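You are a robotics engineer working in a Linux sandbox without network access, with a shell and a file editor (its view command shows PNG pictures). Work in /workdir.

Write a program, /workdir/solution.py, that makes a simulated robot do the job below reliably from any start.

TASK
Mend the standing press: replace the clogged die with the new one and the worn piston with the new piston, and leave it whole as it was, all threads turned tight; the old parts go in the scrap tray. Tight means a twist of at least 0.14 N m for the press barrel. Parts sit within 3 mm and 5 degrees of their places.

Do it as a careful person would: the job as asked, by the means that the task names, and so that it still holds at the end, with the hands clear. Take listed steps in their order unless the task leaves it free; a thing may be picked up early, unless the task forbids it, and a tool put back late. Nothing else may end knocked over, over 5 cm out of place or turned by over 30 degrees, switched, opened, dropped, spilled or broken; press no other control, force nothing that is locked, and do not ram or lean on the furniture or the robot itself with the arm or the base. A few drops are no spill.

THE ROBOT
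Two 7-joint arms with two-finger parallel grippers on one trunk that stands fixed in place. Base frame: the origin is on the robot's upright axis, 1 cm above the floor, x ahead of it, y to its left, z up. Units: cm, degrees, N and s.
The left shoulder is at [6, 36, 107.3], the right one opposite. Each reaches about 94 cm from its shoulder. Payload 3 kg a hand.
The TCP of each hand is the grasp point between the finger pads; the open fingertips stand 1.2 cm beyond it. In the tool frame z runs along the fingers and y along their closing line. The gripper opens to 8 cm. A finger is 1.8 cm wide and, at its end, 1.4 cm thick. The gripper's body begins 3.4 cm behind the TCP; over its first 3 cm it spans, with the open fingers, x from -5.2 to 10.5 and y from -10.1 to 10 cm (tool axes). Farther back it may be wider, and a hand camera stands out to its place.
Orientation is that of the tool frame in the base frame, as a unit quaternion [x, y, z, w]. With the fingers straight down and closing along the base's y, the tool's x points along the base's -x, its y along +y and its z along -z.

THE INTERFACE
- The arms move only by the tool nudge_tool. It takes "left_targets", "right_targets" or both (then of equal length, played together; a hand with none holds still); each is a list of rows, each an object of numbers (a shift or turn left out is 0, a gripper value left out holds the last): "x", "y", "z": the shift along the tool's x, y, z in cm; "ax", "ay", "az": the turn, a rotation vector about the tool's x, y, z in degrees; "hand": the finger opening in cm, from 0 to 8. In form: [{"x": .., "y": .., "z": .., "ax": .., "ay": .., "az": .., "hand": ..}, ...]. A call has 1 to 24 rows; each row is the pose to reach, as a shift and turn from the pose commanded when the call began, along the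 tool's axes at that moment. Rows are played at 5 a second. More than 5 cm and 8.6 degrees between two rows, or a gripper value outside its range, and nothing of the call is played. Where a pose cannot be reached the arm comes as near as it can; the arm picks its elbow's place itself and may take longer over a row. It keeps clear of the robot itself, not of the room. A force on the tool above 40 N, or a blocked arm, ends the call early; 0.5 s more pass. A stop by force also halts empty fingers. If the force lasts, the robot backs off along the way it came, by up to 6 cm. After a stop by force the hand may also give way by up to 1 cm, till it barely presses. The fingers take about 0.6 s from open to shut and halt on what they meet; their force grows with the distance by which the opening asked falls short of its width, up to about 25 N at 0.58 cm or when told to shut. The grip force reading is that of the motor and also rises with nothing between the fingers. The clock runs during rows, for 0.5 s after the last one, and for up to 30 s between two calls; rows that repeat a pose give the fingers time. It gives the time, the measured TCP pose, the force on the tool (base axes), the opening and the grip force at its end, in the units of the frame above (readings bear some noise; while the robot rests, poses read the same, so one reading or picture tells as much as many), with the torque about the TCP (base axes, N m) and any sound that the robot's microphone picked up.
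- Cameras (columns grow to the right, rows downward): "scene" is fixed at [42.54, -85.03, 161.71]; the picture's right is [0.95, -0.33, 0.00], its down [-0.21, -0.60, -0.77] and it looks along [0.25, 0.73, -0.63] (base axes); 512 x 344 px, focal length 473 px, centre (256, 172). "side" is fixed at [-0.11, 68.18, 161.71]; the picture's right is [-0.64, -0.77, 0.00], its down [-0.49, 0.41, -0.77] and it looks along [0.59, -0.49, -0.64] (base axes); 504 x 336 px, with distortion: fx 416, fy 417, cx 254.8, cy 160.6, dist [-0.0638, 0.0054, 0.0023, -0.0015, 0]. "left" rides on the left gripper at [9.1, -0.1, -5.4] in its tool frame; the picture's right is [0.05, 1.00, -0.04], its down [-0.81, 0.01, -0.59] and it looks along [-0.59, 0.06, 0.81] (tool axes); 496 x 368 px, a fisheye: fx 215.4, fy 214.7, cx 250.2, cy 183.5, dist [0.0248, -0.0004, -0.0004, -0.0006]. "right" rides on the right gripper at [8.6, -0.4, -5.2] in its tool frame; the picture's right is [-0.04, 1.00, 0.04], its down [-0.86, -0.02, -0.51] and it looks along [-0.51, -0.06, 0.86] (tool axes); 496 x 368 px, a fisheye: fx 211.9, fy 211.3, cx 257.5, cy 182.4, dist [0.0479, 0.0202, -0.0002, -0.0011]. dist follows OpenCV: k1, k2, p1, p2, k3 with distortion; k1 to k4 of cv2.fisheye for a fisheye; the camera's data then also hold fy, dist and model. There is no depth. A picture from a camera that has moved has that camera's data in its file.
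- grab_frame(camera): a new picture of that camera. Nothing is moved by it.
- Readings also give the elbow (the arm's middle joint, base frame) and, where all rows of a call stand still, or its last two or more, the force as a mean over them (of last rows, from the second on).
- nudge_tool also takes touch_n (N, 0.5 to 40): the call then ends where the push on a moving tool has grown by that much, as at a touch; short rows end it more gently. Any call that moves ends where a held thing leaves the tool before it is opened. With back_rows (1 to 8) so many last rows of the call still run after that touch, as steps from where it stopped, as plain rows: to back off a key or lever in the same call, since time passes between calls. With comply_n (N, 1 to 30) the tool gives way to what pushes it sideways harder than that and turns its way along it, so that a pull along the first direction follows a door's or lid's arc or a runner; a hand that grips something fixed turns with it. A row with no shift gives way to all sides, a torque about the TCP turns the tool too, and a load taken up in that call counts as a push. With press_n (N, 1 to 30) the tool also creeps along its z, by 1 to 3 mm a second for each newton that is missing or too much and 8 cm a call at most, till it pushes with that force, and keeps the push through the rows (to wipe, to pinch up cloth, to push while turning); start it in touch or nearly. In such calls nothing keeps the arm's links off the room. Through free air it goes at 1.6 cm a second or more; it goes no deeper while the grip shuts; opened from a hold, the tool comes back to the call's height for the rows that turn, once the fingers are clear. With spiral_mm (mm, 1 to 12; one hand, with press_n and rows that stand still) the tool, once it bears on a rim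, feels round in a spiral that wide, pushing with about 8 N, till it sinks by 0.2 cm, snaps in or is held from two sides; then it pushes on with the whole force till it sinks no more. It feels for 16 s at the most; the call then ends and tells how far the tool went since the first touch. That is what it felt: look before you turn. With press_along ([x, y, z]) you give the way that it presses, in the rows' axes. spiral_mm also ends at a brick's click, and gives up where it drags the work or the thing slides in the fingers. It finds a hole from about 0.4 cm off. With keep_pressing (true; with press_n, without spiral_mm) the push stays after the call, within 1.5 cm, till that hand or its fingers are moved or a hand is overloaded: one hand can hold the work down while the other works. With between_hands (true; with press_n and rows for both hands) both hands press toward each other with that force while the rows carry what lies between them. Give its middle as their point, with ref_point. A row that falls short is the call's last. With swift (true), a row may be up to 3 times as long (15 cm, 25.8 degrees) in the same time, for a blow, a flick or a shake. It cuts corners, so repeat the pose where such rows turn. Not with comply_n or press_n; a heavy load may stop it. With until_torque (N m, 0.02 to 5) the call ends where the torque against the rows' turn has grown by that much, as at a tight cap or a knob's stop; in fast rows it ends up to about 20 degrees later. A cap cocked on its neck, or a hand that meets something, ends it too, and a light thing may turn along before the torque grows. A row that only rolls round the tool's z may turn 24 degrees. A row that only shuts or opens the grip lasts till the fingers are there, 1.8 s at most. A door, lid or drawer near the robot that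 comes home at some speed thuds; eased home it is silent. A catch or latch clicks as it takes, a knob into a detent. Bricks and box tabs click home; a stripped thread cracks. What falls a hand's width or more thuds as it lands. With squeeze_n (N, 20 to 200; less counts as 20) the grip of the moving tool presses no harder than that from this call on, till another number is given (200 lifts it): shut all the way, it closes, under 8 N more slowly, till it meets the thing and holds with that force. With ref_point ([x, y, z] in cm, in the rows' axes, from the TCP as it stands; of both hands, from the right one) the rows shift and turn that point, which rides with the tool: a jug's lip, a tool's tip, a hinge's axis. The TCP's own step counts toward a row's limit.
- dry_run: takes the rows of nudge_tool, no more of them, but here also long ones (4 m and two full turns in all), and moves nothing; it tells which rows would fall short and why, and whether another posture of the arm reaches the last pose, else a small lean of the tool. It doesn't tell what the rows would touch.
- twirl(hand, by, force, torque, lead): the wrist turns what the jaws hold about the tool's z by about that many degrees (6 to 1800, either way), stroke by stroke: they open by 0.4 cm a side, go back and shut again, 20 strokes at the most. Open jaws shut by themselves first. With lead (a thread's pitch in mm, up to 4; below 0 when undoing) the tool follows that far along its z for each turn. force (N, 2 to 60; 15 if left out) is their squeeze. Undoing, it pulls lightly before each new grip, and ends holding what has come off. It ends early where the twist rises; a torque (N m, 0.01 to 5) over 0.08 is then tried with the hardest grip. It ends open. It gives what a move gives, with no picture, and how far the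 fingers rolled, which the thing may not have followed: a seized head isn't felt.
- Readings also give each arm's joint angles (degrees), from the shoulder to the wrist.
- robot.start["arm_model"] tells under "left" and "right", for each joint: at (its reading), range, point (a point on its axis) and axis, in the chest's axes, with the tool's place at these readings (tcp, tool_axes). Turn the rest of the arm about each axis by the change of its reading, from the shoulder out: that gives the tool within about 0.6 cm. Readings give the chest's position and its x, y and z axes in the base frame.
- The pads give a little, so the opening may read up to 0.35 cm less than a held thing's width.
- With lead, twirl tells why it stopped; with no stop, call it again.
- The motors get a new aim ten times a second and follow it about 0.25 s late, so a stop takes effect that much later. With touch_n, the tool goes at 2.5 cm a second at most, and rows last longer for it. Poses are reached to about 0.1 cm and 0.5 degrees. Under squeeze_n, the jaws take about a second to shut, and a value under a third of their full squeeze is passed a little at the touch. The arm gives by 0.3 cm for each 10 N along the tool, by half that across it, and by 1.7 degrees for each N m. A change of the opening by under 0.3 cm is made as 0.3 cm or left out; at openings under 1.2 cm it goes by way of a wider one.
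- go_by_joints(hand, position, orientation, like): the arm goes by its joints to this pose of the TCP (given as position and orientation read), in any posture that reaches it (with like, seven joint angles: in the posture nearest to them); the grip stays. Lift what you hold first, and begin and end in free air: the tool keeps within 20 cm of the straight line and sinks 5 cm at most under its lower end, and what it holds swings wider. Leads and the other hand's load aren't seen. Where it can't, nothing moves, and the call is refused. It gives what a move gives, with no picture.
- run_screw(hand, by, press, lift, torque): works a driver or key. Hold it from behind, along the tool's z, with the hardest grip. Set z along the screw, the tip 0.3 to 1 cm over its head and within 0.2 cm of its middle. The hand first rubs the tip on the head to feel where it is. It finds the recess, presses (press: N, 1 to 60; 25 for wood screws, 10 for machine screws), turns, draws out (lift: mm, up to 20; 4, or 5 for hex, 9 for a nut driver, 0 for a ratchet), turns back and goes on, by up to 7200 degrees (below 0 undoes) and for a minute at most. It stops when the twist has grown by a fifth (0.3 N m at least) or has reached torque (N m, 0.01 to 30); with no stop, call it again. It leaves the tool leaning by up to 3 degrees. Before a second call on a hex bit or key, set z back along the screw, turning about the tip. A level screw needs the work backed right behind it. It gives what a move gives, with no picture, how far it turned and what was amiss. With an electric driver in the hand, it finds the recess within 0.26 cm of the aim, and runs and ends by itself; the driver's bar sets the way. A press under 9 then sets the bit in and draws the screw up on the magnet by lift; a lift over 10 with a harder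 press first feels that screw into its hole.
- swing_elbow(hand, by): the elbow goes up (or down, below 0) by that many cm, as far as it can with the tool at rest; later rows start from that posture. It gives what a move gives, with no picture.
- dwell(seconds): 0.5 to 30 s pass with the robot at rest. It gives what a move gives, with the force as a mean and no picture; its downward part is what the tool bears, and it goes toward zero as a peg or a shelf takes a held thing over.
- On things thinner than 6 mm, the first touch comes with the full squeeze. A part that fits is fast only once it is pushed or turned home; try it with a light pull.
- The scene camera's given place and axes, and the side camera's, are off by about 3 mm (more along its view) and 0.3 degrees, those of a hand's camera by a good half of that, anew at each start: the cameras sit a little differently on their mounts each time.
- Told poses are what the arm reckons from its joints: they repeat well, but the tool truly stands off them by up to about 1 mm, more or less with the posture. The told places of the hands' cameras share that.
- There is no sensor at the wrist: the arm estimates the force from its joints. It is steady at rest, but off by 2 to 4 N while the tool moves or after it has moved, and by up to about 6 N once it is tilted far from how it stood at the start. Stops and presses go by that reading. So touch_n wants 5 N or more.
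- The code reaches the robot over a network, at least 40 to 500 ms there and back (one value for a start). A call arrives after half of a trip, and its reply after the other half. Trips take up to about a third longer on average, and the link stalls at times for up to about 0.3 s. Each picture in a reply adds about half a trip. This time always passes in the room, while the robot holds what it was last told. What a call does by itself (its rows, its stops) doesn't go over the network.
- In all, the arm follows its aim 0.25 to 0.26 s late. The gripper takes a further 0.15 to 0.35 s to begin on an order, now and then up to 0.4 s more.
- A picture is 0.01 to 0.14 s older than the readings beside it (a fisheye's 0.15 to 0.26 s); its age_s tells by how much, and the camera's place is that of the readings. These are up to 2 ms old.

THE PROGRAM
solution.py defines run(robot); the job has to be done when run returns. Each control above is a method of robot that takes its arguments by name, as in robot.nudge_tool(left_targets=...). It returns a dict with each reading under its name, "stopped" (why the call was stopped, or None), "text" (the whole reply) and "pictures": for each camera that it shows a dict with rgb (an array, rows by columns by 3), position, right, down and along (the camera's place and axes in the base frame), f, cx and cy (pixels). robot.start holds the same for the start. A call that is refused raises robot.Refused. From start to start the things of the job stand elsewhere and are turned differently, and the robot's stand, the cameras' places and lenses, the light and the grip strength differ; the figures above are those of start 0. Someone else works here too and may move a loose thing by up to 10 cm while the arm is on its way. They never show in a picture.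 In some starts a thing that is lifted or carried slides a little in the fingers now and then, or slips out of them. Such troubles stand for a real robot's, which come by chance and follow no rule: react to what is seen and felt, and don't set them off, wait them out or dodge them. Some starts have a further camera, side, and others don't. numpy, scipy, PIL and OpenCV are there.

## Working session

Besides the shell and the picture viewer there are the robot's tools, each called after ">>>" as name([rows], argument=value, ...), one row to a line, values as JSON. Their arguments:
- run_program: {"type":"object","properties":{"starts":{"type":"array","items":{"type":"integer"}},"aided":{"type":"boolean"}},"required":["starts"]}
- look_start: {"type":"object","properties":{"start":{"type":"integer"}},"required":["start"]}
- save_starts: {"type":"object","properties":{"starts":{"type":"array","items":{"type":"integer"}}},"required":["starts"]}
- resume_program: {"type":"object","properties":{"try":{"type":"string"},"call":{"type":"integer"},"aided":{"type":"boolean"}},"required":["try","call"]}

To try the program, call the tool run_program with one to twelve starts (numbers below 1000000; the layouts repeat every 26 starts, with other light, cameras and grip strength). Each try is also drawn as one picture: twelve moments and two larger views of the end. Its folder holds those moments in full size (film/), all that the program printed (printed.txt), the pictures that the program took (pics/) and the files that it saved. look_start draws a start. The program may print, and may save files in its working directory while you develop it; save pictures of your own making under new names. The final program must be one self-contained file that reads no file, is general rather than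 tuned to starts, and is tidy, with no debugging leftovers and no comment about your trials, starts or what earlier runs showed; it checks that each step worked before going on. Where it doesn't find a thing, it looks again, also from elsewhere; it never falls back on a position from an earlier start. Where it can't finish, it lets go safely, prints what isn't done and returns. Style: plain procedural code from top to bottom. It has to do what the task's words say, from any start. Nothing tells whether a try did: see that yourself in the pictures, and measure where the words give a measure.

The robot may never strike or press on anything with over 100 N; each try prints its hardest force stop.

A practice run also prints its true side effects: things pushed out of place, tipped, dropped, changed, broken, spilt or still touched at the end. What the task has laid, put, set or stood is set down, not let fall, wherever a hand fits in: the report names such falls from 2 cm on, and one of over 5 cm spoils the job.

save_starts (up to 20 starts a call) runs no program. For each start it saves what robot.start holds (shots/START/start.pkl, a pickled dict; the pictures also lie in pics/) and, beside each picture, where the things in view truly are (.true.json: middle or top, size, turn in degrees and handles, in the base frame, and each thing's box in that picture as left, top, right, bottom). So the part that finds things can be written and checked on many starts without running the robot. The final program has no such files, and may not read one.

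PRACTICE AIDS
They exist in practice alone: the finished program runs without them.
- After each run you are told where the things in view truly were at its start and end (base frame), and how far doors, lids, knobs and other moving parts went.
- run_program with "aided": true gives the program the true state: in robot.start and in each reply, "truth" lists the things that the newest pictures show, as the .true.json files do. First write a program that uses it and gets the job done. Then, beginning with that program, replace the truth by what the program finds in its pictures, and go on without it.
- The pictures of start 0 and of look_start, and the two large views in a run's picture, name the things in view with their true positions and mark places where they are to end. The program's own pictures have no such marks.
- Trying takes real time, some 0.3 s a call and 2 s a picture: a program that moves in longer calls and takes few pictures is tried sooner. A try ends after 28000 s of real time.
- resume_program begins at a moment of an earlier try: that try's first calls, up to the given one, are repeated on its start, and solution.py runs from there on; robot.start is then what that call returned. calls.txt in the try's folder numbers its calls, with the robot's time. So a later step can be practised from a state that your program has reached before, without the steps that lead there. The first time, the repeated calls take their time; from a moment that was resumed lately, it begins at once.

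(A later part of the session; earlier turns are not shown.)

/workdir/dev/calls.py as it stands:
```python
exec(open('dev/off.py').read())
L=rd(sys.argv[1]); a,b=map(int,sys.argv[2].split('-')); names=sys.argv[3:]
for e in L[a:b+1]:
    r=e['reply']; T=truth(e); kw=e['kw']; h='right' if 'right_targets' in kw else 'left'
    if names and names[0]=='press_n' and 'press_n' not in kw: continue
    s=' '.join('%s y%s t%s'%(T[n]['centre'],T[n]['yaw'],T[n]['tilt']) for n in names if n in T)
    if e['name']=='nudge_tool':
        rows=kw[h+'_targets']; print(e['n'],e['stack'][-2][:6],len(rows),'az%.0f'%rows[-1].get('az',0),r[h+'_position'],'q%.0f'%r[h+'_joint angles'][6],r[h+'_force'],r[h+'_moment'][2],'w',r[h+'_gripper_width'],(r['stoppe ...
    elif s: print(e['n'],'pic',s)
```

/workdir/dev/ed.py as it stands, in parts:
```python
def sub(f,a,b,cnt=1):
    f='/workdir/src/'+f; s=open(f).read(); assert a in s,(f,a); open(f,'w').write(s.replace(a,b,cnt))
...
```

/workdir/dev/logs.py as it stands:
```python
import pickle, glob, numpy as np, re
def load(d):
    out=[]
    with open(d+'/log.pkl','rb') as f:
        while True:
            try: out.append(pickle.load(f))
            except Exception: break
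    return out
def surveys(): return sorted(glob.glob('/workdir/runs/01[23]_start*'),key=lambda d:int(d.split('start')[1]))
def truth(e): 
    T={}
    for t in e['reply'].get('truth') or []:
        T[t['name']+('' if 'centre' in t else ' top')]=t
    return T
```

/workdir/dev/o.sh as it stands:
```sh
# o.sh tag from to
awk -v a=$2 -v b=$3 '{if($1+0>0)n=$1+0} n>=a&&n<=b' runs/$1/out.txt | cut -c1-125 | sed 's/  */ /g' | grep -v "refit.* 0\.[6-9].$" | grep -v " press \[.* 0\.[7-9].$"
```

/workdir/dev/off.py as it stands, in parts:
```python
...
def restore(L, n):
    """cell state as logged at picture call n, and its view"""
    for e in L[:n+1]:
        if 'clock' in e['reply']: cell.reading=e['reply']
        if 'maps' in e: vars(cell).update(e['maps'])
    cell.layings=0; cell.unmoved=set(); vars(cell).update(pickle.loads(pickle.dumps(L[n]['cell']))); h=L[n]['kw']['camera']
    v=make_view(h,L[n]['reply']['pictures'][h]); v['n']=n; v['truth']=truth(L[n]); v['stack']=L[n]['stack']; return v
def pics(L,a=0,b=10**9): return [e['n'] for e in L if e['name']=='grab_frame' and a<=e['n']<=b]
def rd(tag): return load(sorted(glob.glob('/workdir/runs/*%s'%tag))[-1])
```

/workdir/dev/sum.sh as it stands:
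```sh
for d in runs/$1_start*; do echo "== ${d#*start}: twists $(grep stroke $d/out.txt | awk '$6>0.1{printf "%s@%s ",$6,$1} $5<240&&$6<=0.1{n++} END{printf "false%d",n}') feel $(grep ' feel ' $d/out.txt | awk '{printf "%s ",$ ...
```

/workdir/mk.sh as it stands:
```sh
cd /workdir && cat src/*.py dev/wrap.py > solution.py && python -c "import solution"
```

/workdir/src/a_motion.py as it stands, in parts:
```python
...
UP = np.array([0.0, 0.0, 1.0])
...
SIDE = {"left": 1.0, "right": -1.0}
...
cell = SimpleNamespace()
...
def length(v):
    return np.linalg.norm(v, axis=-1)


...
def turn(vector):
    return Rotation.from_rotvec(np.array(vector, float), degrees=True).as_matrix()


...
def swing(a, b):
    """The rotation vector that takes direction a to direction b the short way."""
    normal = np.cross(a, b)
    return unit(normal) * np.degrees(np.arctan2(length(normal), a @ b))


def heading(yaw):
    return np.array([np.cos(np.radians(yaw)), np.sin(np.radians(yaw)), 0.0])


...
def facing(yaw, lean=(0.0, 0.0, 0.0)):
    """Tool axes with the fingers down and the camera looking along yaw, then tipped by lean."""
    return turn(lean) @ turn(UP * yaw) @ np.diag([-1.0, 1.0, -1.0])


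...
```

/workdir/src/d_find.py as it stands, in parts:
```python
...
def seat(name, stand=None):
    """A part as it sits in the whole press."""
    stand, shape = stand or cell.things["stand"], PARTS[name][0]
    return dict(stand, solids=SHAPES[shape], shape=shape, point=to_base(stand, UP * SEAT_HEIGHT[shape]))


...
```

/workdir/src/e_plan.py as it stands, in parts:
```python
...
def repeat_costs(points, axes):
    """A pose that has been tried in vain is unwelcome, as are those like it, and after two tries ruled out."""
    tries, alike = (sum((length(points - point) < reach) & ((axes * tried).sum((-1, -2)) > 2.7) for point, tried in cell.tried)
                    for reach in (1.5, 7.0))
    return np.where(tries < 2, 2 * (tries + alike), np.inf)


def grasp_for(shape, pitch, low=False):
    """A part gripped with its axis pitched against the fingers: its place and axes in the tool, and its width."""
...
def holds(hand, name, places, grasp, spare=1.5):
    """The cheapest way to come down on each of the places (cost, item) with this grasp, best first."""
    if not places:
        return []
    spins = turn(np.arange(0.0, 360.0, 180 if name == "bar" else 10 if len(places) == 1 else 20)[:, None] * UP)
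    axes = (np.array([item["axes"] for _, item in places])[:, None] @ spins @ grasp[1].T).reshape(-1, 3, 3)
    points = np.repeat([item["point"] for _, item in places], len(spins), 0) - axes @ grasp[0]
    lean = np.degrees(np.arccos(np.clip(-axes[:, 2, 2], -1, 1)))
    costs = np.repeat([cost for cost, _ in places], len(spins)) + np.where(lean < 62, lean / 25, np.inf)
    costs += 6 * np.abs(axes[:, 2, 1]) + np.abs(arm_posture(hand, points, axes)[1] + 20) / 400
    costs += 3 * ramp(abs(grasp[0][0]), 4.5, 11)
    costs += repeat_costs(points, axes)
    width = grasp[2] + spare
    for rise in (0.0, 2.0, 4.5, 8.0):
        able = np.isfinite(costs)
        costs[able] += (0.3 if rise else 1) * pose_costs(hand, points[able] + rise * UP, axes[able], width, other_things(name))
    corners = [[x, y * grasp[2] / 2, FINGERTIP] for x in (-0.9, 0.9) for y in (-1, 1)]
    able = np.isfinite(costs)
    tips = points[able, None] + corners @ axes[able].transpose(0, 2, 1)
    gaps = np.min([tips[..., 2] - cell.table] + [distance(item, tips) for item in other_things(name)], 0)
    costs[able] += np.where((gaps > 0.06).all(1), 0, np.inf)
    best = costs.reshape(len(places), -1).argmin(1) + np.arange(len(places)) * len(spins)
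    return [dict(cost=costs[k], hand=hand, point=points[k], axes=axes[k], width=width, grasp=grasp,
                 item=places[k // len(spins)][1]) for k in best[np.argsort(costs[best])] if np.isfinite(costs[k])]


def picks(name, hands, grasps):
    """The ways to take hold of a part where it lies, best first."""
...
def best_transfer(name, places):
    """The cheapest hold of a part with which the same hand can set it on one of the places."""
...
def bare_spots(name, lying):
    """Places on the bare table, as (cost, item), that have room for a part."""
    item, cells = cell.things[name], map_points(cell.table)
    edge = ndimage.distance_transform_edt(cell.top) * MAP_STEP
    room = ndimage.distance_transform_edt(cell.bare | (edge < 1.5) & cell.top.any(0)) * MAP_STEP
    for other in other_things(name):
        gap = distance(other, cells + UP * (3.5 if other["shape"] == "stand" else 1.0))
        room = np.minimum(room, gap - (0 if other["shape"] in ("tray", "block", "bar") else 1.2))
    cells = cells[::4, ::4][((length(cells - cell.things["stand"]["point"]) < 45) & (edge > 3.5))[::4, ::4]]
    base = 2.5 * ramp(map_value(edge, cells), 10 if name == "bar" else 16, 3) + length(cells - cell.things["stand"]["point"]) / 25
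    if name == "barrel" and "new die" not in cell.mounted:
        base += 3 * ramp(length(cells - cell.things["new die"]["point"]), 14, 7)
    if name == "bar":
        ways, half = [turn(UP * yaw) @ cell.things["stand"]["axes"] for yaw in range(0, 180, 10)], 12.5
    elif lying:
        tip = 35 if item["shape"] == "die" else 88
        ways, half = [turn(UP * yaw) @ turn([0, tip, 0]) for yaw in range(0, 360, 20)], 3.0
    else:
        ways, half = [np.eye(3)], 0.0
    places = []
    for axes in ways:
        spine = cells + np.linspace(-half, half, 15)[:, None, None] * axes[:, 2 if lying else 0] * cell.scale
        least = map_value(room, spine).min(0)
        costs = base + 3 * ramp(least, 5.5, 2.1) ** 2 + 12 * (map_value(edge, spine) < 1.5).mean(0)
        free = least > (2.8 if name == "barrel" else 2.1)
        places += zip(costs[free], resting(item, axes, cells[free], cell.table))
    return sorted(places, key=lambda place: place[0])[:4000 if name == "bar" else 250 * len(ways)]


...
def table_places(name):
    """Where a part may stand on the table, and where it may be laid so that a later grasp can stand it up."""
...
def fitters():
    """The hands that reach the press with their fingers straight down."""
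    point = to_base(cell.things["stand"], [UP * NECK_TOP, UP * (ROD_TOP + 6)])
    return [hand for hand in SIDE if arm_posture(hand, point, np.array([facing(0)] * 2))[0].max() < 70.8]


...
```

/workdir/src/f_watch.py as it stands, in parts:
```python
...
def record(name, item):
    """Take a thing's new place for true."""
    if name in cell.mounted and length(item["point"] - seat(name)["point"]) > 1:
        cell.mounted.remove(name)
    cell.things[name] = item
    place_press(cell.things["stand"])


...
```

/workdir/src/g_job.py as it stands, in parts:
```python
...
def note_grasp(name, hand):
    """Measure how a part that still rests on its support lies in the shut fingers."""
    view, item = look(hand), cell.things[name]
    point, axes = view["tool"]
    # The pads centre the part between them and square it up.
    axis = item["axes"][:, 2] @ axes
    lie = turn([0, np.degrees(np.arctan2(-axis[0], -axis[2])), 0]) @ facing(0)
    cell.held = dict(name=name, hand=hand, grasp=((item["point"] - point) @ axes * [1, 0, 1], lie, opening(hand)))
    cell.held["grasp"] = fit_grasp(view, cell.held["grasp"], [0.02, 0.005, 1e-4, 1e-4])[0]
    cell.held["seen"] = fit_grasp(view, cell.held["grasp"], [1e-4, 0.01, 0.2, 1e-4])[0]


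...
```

```bash
cd /workdir && python - <<'E'
exec(open('/workdir/dev/ed.py').read())
sub('a_motion.py','''def heading(yaw):''','''def same_way(axes, other):
    """The axes, turned half round their z if need be, so that their x runs like the other's."""
    return axes @ turn(UP * 180 * (axes[:, 0] @ other[:, 0] < 0))


def heading(yaw):''')
sub('e_plan.py','''    costs += repeat_costs(points, axes)
    width = grasp[2] + spare
''','''    costs += repeat_costs(points, axes)
    if name == "bar":
        # Each hand keeps to its own end of the bar, so that the bar goes back the same way round.
        own_end = SIDE[hand] * (spins @ grasp[1].T)[:, 0, 0] > 0
        costs += np.tile(np.where(own_end, 0, 6 if len(places) == 1 else np.inf), len(places))
    width = grasp[2] + spare
''')
sub('e_plan.py','for yaw in range(0, 180, 10)], 12.5','for yaw in range(0, 360, 10)], 12.5')
sub('e_plan.py','[:4000 if name == "bar" else 250 * len(ways)]','[:250 * len(ways)]')
sub('g_job.py','''    lie = turn([0, np.degrees(np.arctan2(-axis[0], -axis[2])), 0]) @ facing(0)
''','''    lie = same_way(turn([0, np.degrees(np.arctan2(-axis[0], -axis[2])), 0]) @ facing(0), axes.T @ item["axes"])
''')
sub('f_watch.py','''    """Take a thing's new place for true."""
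''','''    """Take a thing's new place for true."""
    if name in ("bar", "stand"):
        item = dict(item, axes=same_way(item["axes"], cell.things[name]["axes"]))
''')
E
cat > dev/t_bar.py <<'E'
# first transfer of the bar and its way back
exec(open('dev/off.py').read())
import time
name='bar'
for tag in sys.argv[1:]:
    L=rd(tag); P=pics(L); n=[n for n in P if L[n]['stack'][0]=='put_aside'][0]
    restore(L,n); cell.held=None; cell.tried=[]; t=time.time()
    pl=table_places(name)[0]; w=best_transfer(name,pl); put=holds(w['hand'],name,pl,w['grasp'])[0]
    t=time.time()-t
    s0=np.sign(w['axes'][:,0]@cell.things[name]['axes'][:,0]); true=put['axes'][:,0]*s0
    cell.things[name]=put['item']; cell.mounted.remove(name)
    w2=[way for hand in fitters() for way in picks(name,[hand],[grasp_for(name,0)])][0]
    m=holds(w2['hand'],name,[(0,seat(name))],w2['grasp'],1.0)[0]
    ok=np.sign(w2['axes'][:,0]@true)*m['axes'][:,0]@seat(name)['axes'][:,0]>0
    print(tag[-3:],w['hand'][0],'c%.1f'%w['cost'],put['item']['point'][:2].round(),w2['hand'][0],'c%.1f m%.1f'%(w2['cost'],m['cost']),ok,'%.0fs'%t,end=' | ',flush=True)
E
timeout 570 python dev/t_bar.py $(cd runs; ls -d 026_start* ) > /tmp/a.txt 2>&1 & timeout 570 python dev/t_bar.py $(cd /workdir/runs; ls -d 028_start* 025_start24[012] 025_start239) ; wait; echo; cat /tmp/a.txt
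```

```text
239 l c5.8 [62. 12.] l c1.6 m0.1 True 1s | 240 l c3.6 [60. 28.] l c1.5 m0.1 True 1s | 241 l c6.2 [82. 10.] l c2.9 m0.1 True 1s | 242 l c3.3 [80. 34.] l c1.7 m0.1 True 1s | 249 l c4.2 [80.  8.] l c1.6 m0.1 True 1s | 250 l c3.9 [80. 18.] l c1.6 m0.1 True 1s | 252 l c3.0 [82. 16.] l c1.5 m0.1 True 1s | 253 l c5.5 [66. 24.] l c1.4 m0.2 True 1s | 255 l c2.8 [64. 12.] l c1.4 m0.1 True 1s | 256 r c9.9 [ 68. -30.] r c2.2 m0.1 True 1s | 257 l c2.8 [82. 26.] l c1.3 m0.1 True 1s | 258 l c3.4 [82. 20.] l c1.7 m0.1 True 1s | 259 l c3.1 [84. 32.] l c1.4 m0.1 True 1s | 260 l c3.9 [84. 22.] l c1.9 m0.1 True 1s | 261 l c4.0 [62. 14.] l c1.4 m0.2 True 1s | 263 l c3.3 [80. 16.] l c1.5 m0.1 True 1s | 
238 l c3.7 [ 64. -14.] l c1.7 m0.1 True 1s | 243 l c6.2 [64. 18.] l c1.4 m0.1 True 1s | 244 l c3.6 [84. 24.] l c1.5 m0.1 True 1s | 245 l c5.6 [62. 28.] l c1.4 m0.1 True 1s | 246 l c3.1 [82. 18.] l c1.5 m0.1 True 1s | 247 l c5.2 [74. -8.] l c2.1 m0.1 True 1s | 248 l c2.8 [80. 18.] l c1.4 m0.1 True 2s | 251 l c6.6 [86. 36.] l c3.1 m0.1 True 1s | 254 l c3.2 [58. 24.] l c1.3 m0.1 True 1s | 256 r c9.9 [ 68. -30.] r c2.2 m0.1 True 1s | 262 l c3.1 [80. 26.] l c1.5 m0.1 True 1s | 264 l c3.7 [ 64. -14.] l c1.7 m0.1 True 1s | 
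```

```bash
cd /workdir && sh mk.sh && python -c "import ast;ast.parse(open('solution.py').read())" && echo ok; df -h /workdir | tail -1; du -sh runs
```

```text
ok
/dev/vda        252G   13G   69G  16% /
11G	runs
```

>>> run_program(starts=[265,266,267,268,269,270,271,272,273,274,275,290])

```text
start 265: the program ran to its end; ended at 990 s after 532 calls; force stops 0; side effects: none; picture: runs/029_start265/film.png
truly, at the start (base frame, cm): press stand middle [66.4, -9.2, 81.6], turned -92.0 degrees; new die middle [74.5, 12.0, 76.0], turned -143.0 degrees; new piston middle [79.0, 16.5, 77.5], turned -170.0 degrees; press bar middle [66.4, -9.2, 87.6], turned -92.0 degrees; press barrel middle [66.4, -9.2, 81.8], turned -92.0 degrees; worn piston middle [66.4, -9.2, 83.6], turned -92.0 degrees; scrap tray top [76.9, -32.6, 74.6], turned -89.0 degrees; spares block middle [72.4, 14.4, 75.5], turned -95.0 degrees; scrap tray middle [76.9, -32.6, 75.6], turned -89.0 degrees; metal ring mould middle [75.4, -13.2, 75.1], turned -107.0 degrees; square tray middle [62.3, -54.3, 75.6], turned -98.0 degrees; folded red t-shirt middle [77.2, 35.4, 77.3], turned -96.0 degrees
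truly, at the end (base frame, cm): press stand middle [66.6, -9.2, 81.6], turned -92.0 degrees; new die middle [66.6, -9.1, 79.6], turned -104.0 degrees; new piston middle [66.6, -9.1, 83.6], turned 178.0 degrees; press bar middle [66.6, -9.1, 87.6], turned -92.0 degrees; press barrel middle [66.6, -9.2, 81.8], turned -75.0 degrees; clogged die middle [74.2, -32.5, 75.3], turned -142.0 degrees; worn piston middle [80.8, -29.2, 77.9], turned -120.0 degrees; scrap tray top [76.9, -32.6, 74.6], turned -89.0 degrees; square tray middle [62.3, -54.3, 75.6], turned -98.0 degrees
The press is mended. | 533 calls 1261 s

start 266: the program ran to its end; ended at 3474 s after 1900 calls; force stops 0; side effects: hp die old was dropped, not set down; clogged die was let fall 10 cm into its place; picture: runs/029_start266/film.png
truly, at the start (base frame, cm): press stand middle [60.8, 7.2, 80.8], turned -75.0 degrees; new die middle [66.6, 32.0, 75.3], turned 127.0 degrees; new piston middle [71.5, 35.0, 78.0], turned -1.0 degrees; press bar middle [60.8, 7.2, 86.9], turned -75.0 degrees; press barrel middle [60.8, 7.2, 81.3], turned -97.0 degrees; worn piston middle [60.8, 7.2, 82.9], turned -75.0 degrees; scrap tray top [78.5, -10.2, 73.9], turned -63.0 degrees; spares block middle [67.9, 35.2, 74.8], turned -74.0 degrees; folded red t-shirt middle [62.4, 53.8, 76.6], turned -79.0 degrees; folded white t-shirt middle [62.0, 54.1, 74.5], turned -82.0 degrees; scrap tray middle [78.5, -10.2, 75.0], turned -63.0 degrees; square tray middle [75.4, -39.2, 74.8], turned -78.0 degrees
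truly, at the end (base frame, cm): press stand middle [61.0, 7.3, 80.8], turned -75.0 degrees; new die middle [61.0, 7.3, 78.9], turned -158.0 degrees; new piston middle [71.5, 35.0, 78.0], turned -1.0 degrees; press bar middle [60.0, 27.9, 74.2], turned -35.0 degrees; press barrel middle [73.9, 17.4, 75.5], turned 168.0 degrees; clogged die middle [79.5, -9.4, 74.6], turned 58.0 degrees; worn piston middle [75.6, -13.7, 77.3], turned -90.0 degrees; scrap tray top [78.5, -10.2, 73.9], turned -63.0 degrees; metal ring mould middle [74.8, 3.0, 74.6], turned -82.0 degrees; leaflet middle [94.3, 15.0, 85.8], turned -78.0 degrees; spares block middle [67.9, 35.2, 74.8], turned -74.0 degrees; scrap tray middle [78.5, -10.2, 75.0], turned -63.0 degrees; folded red t-shirt middle [62.4, 53.8, 76.6], turned -79.0 degrees; folded white t-shirt middle [62.0, 54.1, 74.5], turned -82.0 degrees; square tray middle [75.4, -39.2, 74.8], turned -78.0 degrees
The hands aren't cleared, as practice cap. | 1901 calls 3539 s

start 267: the program ran to its end; ended at 882 s after 535 calls; force stops 0; side effects: none; picture: runs/029_start267/film.png
truly, at the start (base frame, cm): press stand middle [64.0, 0.5, 81.2], turned -96.0 degrees; new die middle [72.9, 17.8, 74.4], turned 34.0 degrees; new piston middle [71.1, 26.4, 77.1], turned 135.0 degrees; press bar middle [64.0, 0.5, 87.3], turned -96.0 degrees; press barrel middle [64.0, 0.5, 81.5], turned -96.0 degrees; worn piston middle [64.0, 0.5, 83.3], turned -96.0 degrees; scrap tray top [68.5, -22.6, 74.2], turned -96.0 degrees; scrap tray middle [68.5, -22.6, 75.3], turned -96.0 degrees; folded red t-shirt middle [74.4, 46.7, 76.9], turned -91.0 degrees; square tray middle [68.1, -44.0, 75.1], turned -92.0 degrees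; metal ring mould middle [77.2, -1.8, 74.8], turned -101.0 degrees; folded white t-shirt middle [74.1, 47.1, 74.8], turned -94.0 degrees; metal ring mould middle [85.3, -39.0, 74.8], turned -141.0 degrees; spares block middle [81.3, 21.7, 75.1], turned -50.0 degrees; ring post middle [96.3, -33.9, 80.4], turned -81.0 degrees
truly, at the end (base frame, cm): press stand middle [64.2, 0.6, 81.2], turned -96.0 degrees; new die middle [64.2, 0.6, 79.2], turned 95.0 degrees; new piston middle [64.2, 0.6, 83.3], turned 108.0 degrees; press bar middle [64.2, 0.6, 87.3], turned -96.0 degrees; press barrel middle [64.2, 0.6, 81.4], turned -103.0 degrees; clogged die middle [71.2, -22.5, 74.9], turned -130.0 degrees; worn piston middle [65.7, -21.1, 77.6], turned -109.0 degrees; scrap tray top [68.5, -22.6, 74.2], turned -96.0 degrees; square tray middle [68.1, -44.0, 75.1], turned -92.0 degrees; folded red t-shirt middle [74.4, 46.7, 76.9], turned -91.0 degrees; folded white t-shirt middle [74.1, 47.1, 74.8], turned -94.0 degrees
The press is mended. | 536 calls 1162 s

start 268: the program ran to its end; ended at 1002 s after 557 calls; force stops 0; side effects: none; picture: runs/029_start268/film.png
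truly, at the start (base frame, cm): press stand middle [68.7, 16.5, 81.6], turned -85.0 degrees; new die middle [71.1, 35.2, 76.2], turned -42.0 degrees; new piston middle [65.5, 40.1, 77.7], turned -17.0 degrees; press bar middle [68.7, 16.5, 87.6], turned -85.0 degrees; press barrel middle [68.7, 16.5, 81.9], turned -85.0 degrees; worn piston middle [68.7, 16.5, 83.7], turned -85.0 degrees; scrap tray top [79.9, -7.3, 74.9], turned -89.0 degrees; spares block middle [71.4, 39.0, 75.7], turned -98.0 degrees; scrap tray middle [79.9, -7.3, 75.9], turned -89.0 degrees; folded red t-shirt middle [64.4, 59.6, 77.5], turned -78.0 degrees; folded white t-shirt middle [64.0, 59.9, 75.5], turned -81.0 degrees; metal ring mould middle [78.0, 12.9, 75.4], turned -88.0 degrees; square tray middle [78.6, -30.2, 75.7], turned -79.0 degrees
truly, at the end (base frame, cm): press stand middle [68.9, 16.5, 81.6], turned -86.0 degrees; new die middle [68.9, 16.6, 79.8], turned 2.0 degrees; new piston middle [68.9, 16.5, 83.7], turned -23.0 degrees; press bar middle [68.9, 16.5, 87.6], turned -86.0 degrees; press barrel middle [68.9, 16.5, 81.9], turned -145.0 degrees; clogged die middle [74.9, -5.7, 75.5], turned -31.0 degrees; worn piston middle [81.6, -3.3, 78.1], turned -101.0 degrees; scrap tray top [79.5, -7.1, 74.9], turned -89.0 degrees; folded red t-shirt middle [64.4, 59.6, 77.5], turned -78.0 degrees; folded white t-shirt middle [64.0, 59.9, 75.5], turned -81.0 degrees; spares block middle [71.4, 39.0, 75.7], turned -98.0 degrees
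The press is mended. | 558 calls 1266 s

start 269: the program ran to its end; ended at 1101 s after 658 calls; force stops 0; side effects: none; picture: runs/029_start269/film.png
truly, at the start (base frame, cm): press stand middle [66.5, -0.9, 81.5], turned -107.0 degrees; new die middle [76.3, 25.4, 74.0], turned 68.0 degrees; new piston middle [86.1, 24.4, 78.3], turned 81.0 degrees; press bar middle [66.5, -0.9, 88.4], turned -107.0 degrees; press barrel middle [66.5, -0.9, 81.8], turned -107.0 degrees; worn piston middle [66.5, -0.9, 83.9], turned -107.0 degrees; scrap tray top [67.6, -26.0, 73.6], turned -103.0 degrees; scrap tray middle [67.6, -26.0, 74.5], turned -103.0 degrees
truly, at the end (base frame, cm): press stand middle [66.4, -0.7, 81.5], turned -107.0 degrees; new die middle [66.4, -0.7, 79.3], turned 37.0 degrees; new piston middle [66.4, -0.7, 83.9], turned 69.0 degrees; press bar middle [66.4, -0.7, 88.4], turned -107.0 degrees; press barrel middle [66.4, -0.7, 81.8], turned 101.0 degrees; clogged die middle [70.7, -26.5, 74.3], turned -150.0 degrees; worn piston middle [64.8, -22.7, 77.4], turned -120.0 degrees; scrap tray top [67.6, -26.0, 73.6], turned -103.0 degrees; square tray middle [60.2, -47.7, 74.5], turned -110.0 degrees; scrap tray middle [67.6, -26.0, 74.5], turned -103.0 degrees
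The press is mended. | 659 calls 1368 s

start 270: the program ran to its end; ended at 1085 s after 635 calls; force stops 0; side effects: none; picture: runs/029_start270/film.png
truly, at the start (base frame, cm): press stand middle [69.0, 19.7, 81.2], turned -85.0 degrees; new die middle [69.1, 41.0, 75.2], turned -151.0 degrees; new piston middle [78.9, 45.5, 74.6], turned 95.0 degrees; press bar middle [69.0, 19.7, 87.9], turned -85.0 degrees; press barrel middle [69.0, 19.7, 81.5], turned -85.0 degrees; worn piston middle [69.0, 19.7, 83.5], turned -85.0 degrees; scrap tray top [80.3, -2.3, 73.6], turned -67.0 degrees; scrap tray middle [80.3, -2.3, 74.5], turned -67.0 degrees; folded red t-shirt middle [61.5, 63.9, 76.3], turned -75.0 degrees; spares block middle [70.3, 43.5, 74.6], turned -85.0 degrees; metal ring mould middle [77.9, 18.2, 74.2], turned -85.0 degrees; folded white t-shirt middle [61.2, 64.2, 74.2], turned -77.0 degrees
truly, at the end (base frame, cm): press stand middle [69.0, 19.9, 81.2], turned -85.0 degrees; new piston middle [68.9, 19.9, 83.5], turned -20.0 degrees; press bar middle [69.0, 19.9, 87.9], turned -86.0 degrees; press barrel middle [69.0, 19.9, 81.5], turned -73.0 degrees; clogged die middle [78.6, -2.7, 74.3], turned -11.0 degrees; worn piston middle [82.9, 2.4, 77.2], turned -100.0 degrees; scrap tray top [80.3, -2.3, 73.6], turned -67.0 degrees; folded red t-shirt middle [61.5, 63.9, 76.3], turned -75.0 degrees; folded white t-shirt middle [61.2, 64.2, 74.2], turned -77.0 degrees; spares block middle [70.3, 43.5, 74.6], turned -85.0 degrees
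The press is mended. | 636 calls 1394 s

start 271: the program ran to its end; ended at 1045 s after 564 calls; force stops 0; side effects: none; picture: runs/029_start271/film.png
truly, at the start (base frame, cm): press stand middle [71.3, 9.0, 81.4], turned -83.0 degrees; new die middle [78.9, 29.7, 75.2], turned 17.0 degrees; new piston middle [70.6, 36.8, 78.2], turned 48.0 degrees; press bar middle [71.3, 9.0, 88.1], turned -83.0 degrees; press barrel middle [71.3, 9.0, 81.7], turned -83.0 degrees; worn piston middle [71.3, 9.0, 83.7], turned -83.0 degrees; scrap tray top [88.2, -7.0, 73.6], turned -78.0 degrees
truly, at the end (base frame, cm): press stand middle [71.8, 9.1, 81.4], turned -80.0 degrees; new die middle [71.9, 9.1, 79.2], turned -13.0 degrees; new piston middle [71.8, 9.1, 83.7], turned 38.0 degrees; press bar middle [71.8, 9.0, 88.1], turned -80.0 degrees; press barrel middle [71.8, 9.1, 81.6], turned 55.0 degrees; clogged die middle [85.3, -7.8, 74.3], turned -120.0 degrees; worn piston middle [90.2, -9.9, 77.3], turned -121.0 degrees; scrap tray top [88.2, -7.0, 73.6], turned -78.0 degrees; folded red t-shirt middle [69.4, 56.4, 76.3], turned -80.0 degrees; folded white t-shirt middle [69.1, 56.7, 74.2], turned -83.0 degrees
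The press is mended. | 565 calls 1294 s

start 272: the program ran to its end; ended at 1005 s after 565 calls; force stops 0; side effects: none; picture: runs/029_start272/film.png
truly, at the start (base frame, cm): press stand middle [63.5, 0.9, 81.2], turned -90.0 degrees; new die middle [66.1, 18.5, 73.9], turned 27.0 degrees; new piston middle [74.9, 29.2, 78.1], turned -160.0 degrees; press bar middle [63.5, 0.9, 87.9], turned -90.0 degrees; press barrel middle [63.5, 0.9, 81.5], turned -90.0 degrees; worn piston middle [63.5, 0.9, 83.5], turned -90.0 degrees; scrap tray top [73.1, -23.0, 73.5], turned -93.0 degrees; scrap tray middle [73.1, -23.0, 74.6], turned -93.0 degrees; spares block middle [72.2, 26.7, 74.6], turned -78.0 degrees; metal ring mould middle [74.9, -1.3, 74.1], turned -95.0 degrees; square tray middle [70.4, -45.8, 74.5], turned -83.0 degrees
truly, at the end (base frame, cm): press stand middle [63.7, 0.9, 81.2], turned -90.0 degrees; new piston middle [63.7, 0.9, 83.5], turned 169.0 degrees; press bar middle [63.8, 0.9, 87.9], turned -90.0 degrees; press barrel middle [63.7, 0.9, 81.5], turned -22.0 degrees; clogged die middle [73.2, -20.3, 74.3], turned -60.0 degrees; worn piston middle [75.6, -25.9, 77.2], turned -120.0 degrees; scrap tray top [73.1, -23.0, 73.5], turned -93.0 degrees; folded red t-shirt middle [66.7, 46.6, 76.2], turned -85.0 degrees; folded white t-shirt middle [66.4, 47.0, 74.2], turned -87.0 degrees; square tray middle [70.4, -45.8, 74.5], turned -83.0 degrees
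The press is mended. | 566 calls 1291 s

start 273: the program ran to its end; ended at 1044 s after 557 calls; force stops 0; side effects: none; picture: runs/029_start273/film.png
truly, at the start (base frame, cm): press stand middle [63.7, 13.2, 81.9], turned -83.0 degrees; new die middle [81.6, 19.7, 74.6], turned 10.0 degrees; new piston middle [77.3, 24.1, 78.7], turned -74.0 degrees; press bar middle [63.7, 13.2, 88.6], turned -83.0 degrees; press barrel middle [63.7, 13.2, 82.2], turned -83.0 degrees; worn piston middle [63.7, 13.2, 84.2], turned -83.0 degrees; scrap tray top [74.9, -21.0, 74.2], turned -88.0 degrees; scrap tray middle [74.9, -21.0, 75.1], turned -88.0 degrees; metal ring mould middle [78.7, -0.1, 74.8], turned -97.0 degrees
truly, at the end (base frame, cm): press stand middle [63.8, 13.3, 81.9], turned -83.0 degrees; new die middle [63.8, 13.4, 79.8], turned -13.0 degrees; new piston middle [63.7, 13.3, 84.2], turned -87.0 degrees; press bar middle [63.8, 13.4, 88.6], turned -83.0 degrees; press barrel middle [63.8, 13.3, 82.2], turned -25.0 degrees; clogged die middle [72.6, -20.5, 74.9], turned -141.0 degrees; worn piston middle [78.3, -17.2, 77.9], turned -100.0 degrees; scrap tray top [74.9, -21.0, 74.2], turned -88.0 degrees; folded red t-shirt middle [71.9, 48.1, 76.9], turned -86.0 degrees; folded white t-shirt middle [71.6, 48.4, 74.8], turned -89.0 degrees; square tray middle [72.9, -44.9, 75.2], turned -82.0 degrees
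The press is mended. | 558 calls 1313 s

start 274: the program ran to its end; ended at 1016 s after 573 calls; force stops 0; side effects: none; picture: runs/029_start274/film.png
truly, at the start (base frame, cm): press stand middle [62.9, 12.1, 82.3], turned -72.0 degrees; new die middle [71.2, 35.1, 76.7], turned -31.0 degrees; new piston middle [62.7, 32.1, 78.2], turned 150.0 degrees; press bar middle [62.9, 12.1, 88.5], turned -72.0 degrees; press barrel middle [62.9, 12.1, 82.6], turned -72.0 degrees; worn piston middle [62.9, 12.1, 84.4], turned -72.0 degrees; scrap tray top [80.5, -8.3, 75.2], turned -62.0 degrees; spares block middle [67.5, 37.9, 76.2], turned -69.0 degrees; folded red t-shirt middle [58.3, 56.1, 77.9], turned -76.0 degrees; scrap tray middle [80.5, -8.3, 76.1], turned -62.0 degrees; square tray middle [75.9, -33.1, 76.3], turned -77.0 degrees; folded white t-shirt middle [58.0, 56.4, 75.9], turned -79.0 degrees; metal ring mould middle [92.2, -24.5, 75.9], turned -174.0 degrees; metal ring mould middle [73.7, 10.0, 75.9], turned -86.0 degrees; ring post middle [101.0, -17.4, 81.2], turned -71.0 degrees
truly, at the end (base frame, cm): press stand middle [63.2, 12.1, 82.3], turned -76.0 degrees; new die middle [63.2, 12.2, 80.4], turned -48.0 degrees; new piston middle [63.3, 12.1, 84.4], turned 150.0 degrees; press bar middle [63.2, 12.1, 88.5], turned -76.0 degrees; press barrel middle [63.2, 12.1, 82.6], turned -4.0 degrees; clogged die middle [82.5, -7.1, 75.9], turned -109.0 degrees; worn piston middle [76.3, -7.5, 78.6], turned -90.0 degrees; scrap tray top [80.5, -8.3, 75.2], turned -62.0 degrees; folded red t-shirt middle [58.3, 56.1, 77.9], turned -76.0 degrees; folded white t-shirt middle [58.0, 56.4, 75.9], turned -79.0 degrees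; spares block middle [67.5, 37.9, 76.2], turned -69.0 degrees
The press is mended. | 574 calls 1289 s

start 275: the program ran to its end; ended at 863 s after 538 calls; force stops 0; side effects: none; picture: runs/029_start275/film.png
truly, at the start (base frame, cm): press stand middle [64.6, 6.2, 81.3], turned -83.0 degrees; new die middle [77.2, 28.4, 75.9], turned -10.0 degrees; new piston middle [78.2, 18.3, 77.4], turned -157.0 degrees; press bar middle [64.6, 6.2, 87.3], turned -83.0 degrees; press barrel middle [64.6, 6.2, 81.6], turned -83.0 degrees; worn piston middle [64.6, 6.2, 83.4], turned -83.0 degrees; scrap tray top [72.7, -19.8, 74.6], turned -90.0 degrees; scrap tray middle [72.7, -19.8, 75.6], turned -90.0 degrees; metal ring mould middle [75.4, -0.7, 75.1], turned -102.0 degrees; square tray middle [66.2, -42.9, 75.6], turned -92.0 degrees; spares block middle [74.0, 28.2, 75.5], turned -89.0 degrees; metal ring mould middle [84.9, -33.0, 75.1], turned -174.0 degrees; folded red t-shirt middle [72.6, 47.8, 77.3], turned -91.0 degrees; folded white t-shirt middle [72.3, 48.2, 75.2], turned -94.0 degrees; ring post middle [96.4, -29.6, 79.9], turned -120.0 degrees
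truly, at the end (base frame, cm): press stand middle [64.7, 6.5, 81.3], turned -84.0 degrees; new die middle [64.7, 6.5, 79.5], turned -13.0 degrees; new piston middle [64.6, 6.5, 83.4], turned -170.0 degrees; press bar middle [64.7, 6.5, 87.3], turned -84.0 degrees; press barrel middle [64.7, 6.5, 81.6], turned -96.0 degrees; clogged die middle [76.2, -19.3, 75.2], turned -124.0 degrees; worn piston middle [69.5, -18.0, 77.8], turned -100.0 degrees; scrap tray top [72.7, -19.8, 74.6], turned -90.0 degrees; square tray middle [66.2, -42.9, 75.6], turned -92.0 degrees; folded red t-shirt middle [72.6, 47.8, 77.3], turned -91.0 degrees; folded white t-shirt middle [72.3, 48.2, 75.2], turned -94.0 degrees
The press is mended. | 539 calls 1161 s

start 290: the program ran to its end; ended at 1049 s after 613 calls; force stops 0; side effects: none; picture: runs/029_start290/film.png
truly, at the start (base frame, cm): press stand middle [67.3, 14.2, 81.0], turned -96.0 degrees; new die middle [86.9, 29.4, 74.2], turned 13.0 degrees; new piston middle [87.4, 18.5, 74.8], turned 72.0 degrees; press bar middle [67.3, 14.2, 87.3], turned -96.0 degrees; press barrel middle [67.3, 14.2, 81.4], turned 151.0 degrees; worn piston middle [67.3, 14.2, 83.2], turned -96.0 degrees; scrap tray top [77.8, -21.1, 73.9], turned -99.0 degrees; scrap tray middle [77.8, -21.1, 74.9], turned -99.0 degrees; metal ring mould middle [77.5, -2.5, 74.4], turned -109.0 degrees; spares block middle [80.4, 25.4, 74.8], turned -100.0 degrees; metal ring mould middle [81.8, -35.7, 74.4], turned 170.0 degrees; square tray middle [62.7, -43.0, 74.9], turned -100.0 degrees; folded red t-shirt middle [81.3, 46.0, 76.6], turned -99.0 degrees
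truly, at the end (base frame, cm): press stand middle [67.4, 14.3, 81.0], turned -96.0 degrees; new die middle [67.5, 14.3, 79.1], turned 57.0 degrees; new piston middle [67.4, 14.3, 83.2], turned -27.0 degrees; press bar middle [67.4, 14.3, 87.3], turned 84.0 degrees; press barrel middle [67.4, 14.3, 81.3], turned -134.0 degrees; clogged die middle [80.7, -21.0, 74.6], turned -149.0 degrees; worn piston middle [74.8, -16.7, 77.3], turned -110.0 degrees; scrap tray top [77.8, -21.1, 73.9], turned -99.0 degrees; square tray middle [62.7, -43.0, 74.9], turned -100.0 degrees
The press is mended. | 614 calls 1296 s
```

```bash
cd /workdir && sh dev/sum.sh 029 2>&1 | cut -c1-170; sh dev/o.sh 029_start266 255 560 | grep -v "stand True\|refit\|check_grasp" | sed 's/ lower left ->//; s/ lower right ->//' | awk '{printf "%s; ", $0}' | cut -c1-3000
```

```text
== 265: twists 0.26@439 false3 feel -0.29 -0.00 -0.02 -0.00 0.02  pecks 3 2 3 3 bumps 
== 266: twists false0 feel 0.24 -0.01  pecks 3 bumps -0.46@424 
   241 put_aside barrel: the left hand stopped on its way ( the held thing left the tool; the commanded pose is 
   313 scrap clogged die: the right hand stopped on its way ( the held thing left the tool; the commanded pose i
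   403 tighten barrel: the wrist can't get to the barrel that way
   625 tighten barrel: the barrel doesn't go in
   700 tighten barrel: the barrel has slipped out
   949 tighten barrel: the barrel doesn't go in
   1171 tighten barrel: the barrel doesn't go in
   1392 tighten barrel: the barrel doesn't go in
   1615 tighten barrel: the barrel doesn't go in
   1751 tighten barrel: lifting the barrel was stopped ( the held thing left the tool; the commanded pose is now 
   1890 Traceback (most recent call last):
   1890   File "solution.py", line 1982, in _p
== 267: twists 0.24@445 false4 feel -0.16 -0.01 -0.02 -0.02 -0.01  pecks 3 2 3 3 bumps 
== 268: twists 0.22@447 0.27@471 false1 feel -0.19 -0.01 -0.02 0.01 -0.01  pecks 3 2 3 3 bumps 
== 269: twists 0.25@542 false6 feel -0.06 -0.03 -0.03 -0.00 -0.02  pecks 3 2 3 3 bumps 
   327 tighten barrel: not seen in place: barrel
== 270: twists 0.19@462 0.17@474 0.35@485 false0 feel 0.04 0.01 -0.00 0.01 0.00  pecks 3 2 3 3 bumps 
== 271: twists 0.26@474 false1 feel -0.53 -0.01 -0.02 -0.02 -0.03  pecks 3 2 3 3 bumps 
== 272: twists 0.32@475 false4 feel 0.26 0.03 0.01 0.03 0.01  pecks 3 2 3 3 bumps 
== 273: twists 0.20@452 0.25@464 false4 feel 0.26 -0.00 -0.03 0.01 -0.01  pecks 3 2 3 3 bumps 
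== 274: twists 0.16@155 0.21@455 0.22@471 0.35@482 false0 feel 0.32 0.02 -0.00 -0.00 0.03  pecks 3 2 3 3 bumps 
== 275: twists 0.25@448 false1 feel -0.06 0.01 -0.02 0.01 0.00  pecks 5 2 3 3 bumps 
== 290: twists 0.26@456 false0 feel -0.24 0.02 0.01 -0.00 0.00  pecks 3 2 3 3 bumps 
265 locate barrel -> [77.27 16.51 75.46] t97 0.73; 266 == put_aside barrel t482; 266 == pick barrel left lean7 c9.2 t482; 276 grasp [-2.27 0. 0.41] p89.9 w4.18; 278 == set_down t510; 278 == set_down t510; 282 grasp [-2.27 0. 0.41] p89.9 w4.18; 285 -0.18; 299 locate barrel -> [ 61.81 -14.32 75.49] t99 0.81; 300 == scrap clogged die t555; 300 == pick clogged die right lean0 c2.3 t555; 310 grasp [-0.06 -0. 1.14] p-0.0 w2.70; 312 == set_down t578; 313 STOP stopped in row 8 (right hand): the held thing left the tool; the commanded pose is now the measured one ['scrap', ; scrap clogged die: the right hand stopped on its way (stopped in row 8 (right hand): the held thing left the tool; the comman; 316 == seek clogged die t585; 326 locate clogged die -> [80.78 -8.03 74.62] t0 0.89; 335 locate clogged die -> [80.79 -8.04 74.62] t0 0.88; 336 == scrap clogged die t622; 336 == pick clogged die right lean10 c5.2 t622; 346 grasp [-0.02 -0. 1.1 ] p-10.1 w2.73; 348 == set_down t646; 353 grasp [-0.02 -0. 1.1 ] p-10.1 w2.73; 356 -0.12; 369 locate clogged die -> [79.55 -9.47 74.62] t0 0.86; 372 == install new die t686; 372 == pick new die left lean0 c0.9 t686; 382 grasp [0.01 0. 1.12] p-0.4 w2.73; 384 == mate new die t711; 388 grasp [0.01 0. 1.12] p-0.4 w2.73; 391 -0.46; 392 -0.08; 401 -0.01; 402 feel left -> -0.01; 403 == tighten barrel t747; 403 == install barrel t747; 403 == put_aside barrel t747; 403 == pick barrel left lean49 c8.1 t747; 403 DRY left hand would fall short: row 10, 11 (row 10: joint 7 at its end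 (1 is at the shoulder); short by 0.8 cm and 122.; tighten barrel: the wrist can't get to the barrel that way; 404 == tighten barrel t747; 404 == install barrel t747; 404 == put_aside barrel t747; 404 == pick barrel left lean9 c9.8 t747; 415 grasp [2.78 0. 1.16] p89.8 w2.84; 417 == set_down t779; 417 == set_down t779; 421 grasp [2.78 0. 1.16] p89.8 w2.84; 424 -0.46; 439 locate barrel -> [73.99 17.83 75.47] t97 0.77; 440 == put_aside barrel t817; 440 == pick barrel left lean7 c9.7 t817; 448 grasp [ 2.78 -0. 0.73] p89.9 w2.84; 450 == set_down t841; 450 == set_down t841; 452 grasp [ 2.78 -0. 0.73] p89.9 w2.84; 455 -0.05; 470 locate barrel -> [73.89 17.55 75.51] t97 0.78; 471 == put_aside barrel t872; 471 == pick barrel left lean7 c9.7 t872; 479 grasp [ 2.73 -0. 0.75] p89.7 w2.84; 481 == set_down t897; 481 == set_down t897; 483 grasp [ 2.73 -0. 0.75] p89.7 w2.84; 486 -0.08; 501 locate barrel -> [73.89 17.59 75.46] t97 0.77; 502 == put_aside barrel t928; 502 == pick barrel left lean7 c9.7 t928; 510 grasp [2.81 0. 0.7 ] p90.2 w2.87; 512 == set_down t954; 512 == set_down t954; 514 grasp [2.81 0. 0.7 ] p90.2 w2.87; 517 -0.13; 532 locate barrel -> [73.97 17.58 75.44] t97 0.77; 533 == put_aside barrel t985; 533 == pick barrel left lean7 c9.7 t985; 541 grasp [ 2.79 -0. 0.72] p89.9 w2.87; 543 == set_down t1011; 543 == set_down t1011; 545 grasp [ 2.79 -0. 0.72] p89.9 w2.87; 548 -0.20; 
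```

```bash
cd /workdir && grep -l -r "let fall\|was dropped" runs/*/printed.txt runs/*/calls.txt 2>/dev/null | head; ls runs | sed 's/_start/ /' | awk '{a[$1]=a[$1]" "$2} END{for(k in a) print k":"a[k]}' | sort | head -22 | tr '\n' ';'; echo; python dev/calls.py 029_start266 308-316 | cut -c1-120;  python dev/calls.py 029_start266 344-359 | cut -c1-120; python - <<'E'
exec(open('dev/off.py').read())
L=rd('029_start266'); restore(L,501); name='barrel'
restore(L,[n for n in pics(L) if n>502][0]); cell.held=None
print(cell.things[name]['point'],cell.things[name]['axes'][:,2],cell.layings,len(cell.tried))
st,ly=table_places(name)
print([(round(w['cost'],1),w['hand'],round(length(swing(-UP,w['axes'][:,2])))) for w in picks(name,SIDE,[grasp_for(name,p) for p in (-60,-50,-40,40,50,60)])])
print(best_transfer(name,st)['cost'])
for hand,pitch in itertools.product(SIDE,(30,40,50,60)):
    g=grasp_for(name,pitch); print(hand,pitch,[round(h['cost'],1) for h in holds(hand,name,st,g)[:1]],[round(h['cost'],1) for h in holds(hand,name,bare_spots(name,True),g)[:1]],end='; ')
E
```

```text
010: 0;011: 0;012: 26 27 28 29 30 31 32 33 34 35 36 37;013: 38 39 41 42 43 44 45 46 47 48 49 51;014: 3;015: 3 6;016: 11 2 20 22 3 4 6 9;017: 10 11 17 2 20 22 3 4 6 8;018: 105 109 113 116 117 118 122 123 124 125 127 128;019: 26 27 31 33 35 38 41 42 44 51;020: 26 27 29 31 38 44 47 51;021: 105 116 117 123 26 29 33 41 42 51;022: 123 29 42 52 55 59 63 68;023: 208 209 210 211 212 213 214 215 216 217 218 219;024: 220 221 222 223 224 225 226 227 228 229 230 231;025: 229 232 233 234 235 236 237 238 239 240 241 242;026: 238 243 244 245 246 247 248 251 254 256 262 264;027: 256;028: 249 250 252 253 255 256 257 258 259 260 261 263;029: 265 266 267 268 269 270 271 272 273 274 275 290;x63: 63;
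308 pick 2 az0 [60.99, 7.18, 80.1] q-16 [0.2, -0.2, 1.1] 0.01 w 2.7  
311 move 8 az-0 [61.0, 7.18, 82.97] q-16 [-0.1, 0.4, -0.7] -0.1 w 2.7  
312 move 2 az-0 [60.97, 7.17, 87.15] q-16 [0.7, 0.5, 0.1] 0.12 w 2.7  
313 move 8 az-25 [77.2, -9.45, 87.12] q-58 [1.1, -0.6, 1.2] 0.02 w 1.1 ped in row 8 
314 recove 2 az0 [77.21, -9.44, 87.16] q-58 [1.5, -0.3, 1.3] 0.08 w 0.0  
315 move 9 az-0 [77.16, -9.43, 93.15] q-58 [0.7, -0.6, 0.0] -0.07 w 0.0  
316 views_ 2 az0 [77.16, -9.43, 93.14] q-58 [0.6, -0.5, 0.1] -0.07 w 7.95  
344 pick 2 az0 [80.6, -8.08, 75.71] q-157 [1.0, 0.5, 0.9] 0.1 w 2.73  
347 move 7 az-0 [80.6, -8.09, 78.28] q-157 [0.0, -0.1, 0.5] 0.03 w 2.73  
348 move 1 az-0 [80.59, -8.07, 81.2] q-157 [1.8, 1.0, -0.8] 0.07 w 2.73  
349 move 24 az163 [79.66, -9.4, 81.34] q-9 [0.7, 1.2, 0.2] 0.11 w 2.73  
350 move 1 az7 [79.57, -9.41, 81.27] q-2 [-0.1, 0.2, -0.3] -0.02 w 2.73  
351 move 1 az-0 [79.56, -9.5, 79.99] q-3 [1.3, 0.3, 1.4] -0.06 w 2.73  
354 move 1 az0 [79.45, -9.53, 78.97] q-3 [0.9, 0.1, 1.2] 0.01 w 2.73  
355 move 12 az0 [79.52, -9.55, 76.36] q-3 [1.8, 0.5, 0.8] 0.1 w 2.73  
356 move 17 az0 [79.6, -9.53, 75.83] q-3 [-0.1, -0.1, 0.6] 0.16 w 2.73 ped in row 1 
357 releas 2 az0 [79.49, -9.45, 75.83] q-2 [0.4, 0.6, 1.2] 0.16 w 3.33  
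358 releas 2 az0 [79.49, -9.45, 75.83] q-2 [0.4, 0.5, 1.2] 0.15 w 4.23  
359 move 6 az-0 [79.49, -9.43, 79.9] q-2 [0.7, 0.7, 0.5] 0.0 w 4.23  
[73.89 17.59 75.46] [-0.18 -0.98 -0.12] 3 3
[(np.float64(7.5), 'left', 37)]
inf
left 30 [np.float64(1.8)] [np.float64(8.4)]; left 40 [np.float64(2.7)] [np.float64(4.5)]; left 50 [np.float64(5.0)] [np.float64(4.4)]; left 60 [] [np.float64(2.8)]; right 30 [np.float64(1.9)] [np.float64(10.3)]; right 40 [np.float64(3.4)] [np.float64(8.3)]; right 50 [np.float64(7.0)] [np.float64(4.4)]; right 60 [] [np.float64(2.3)]; 
```

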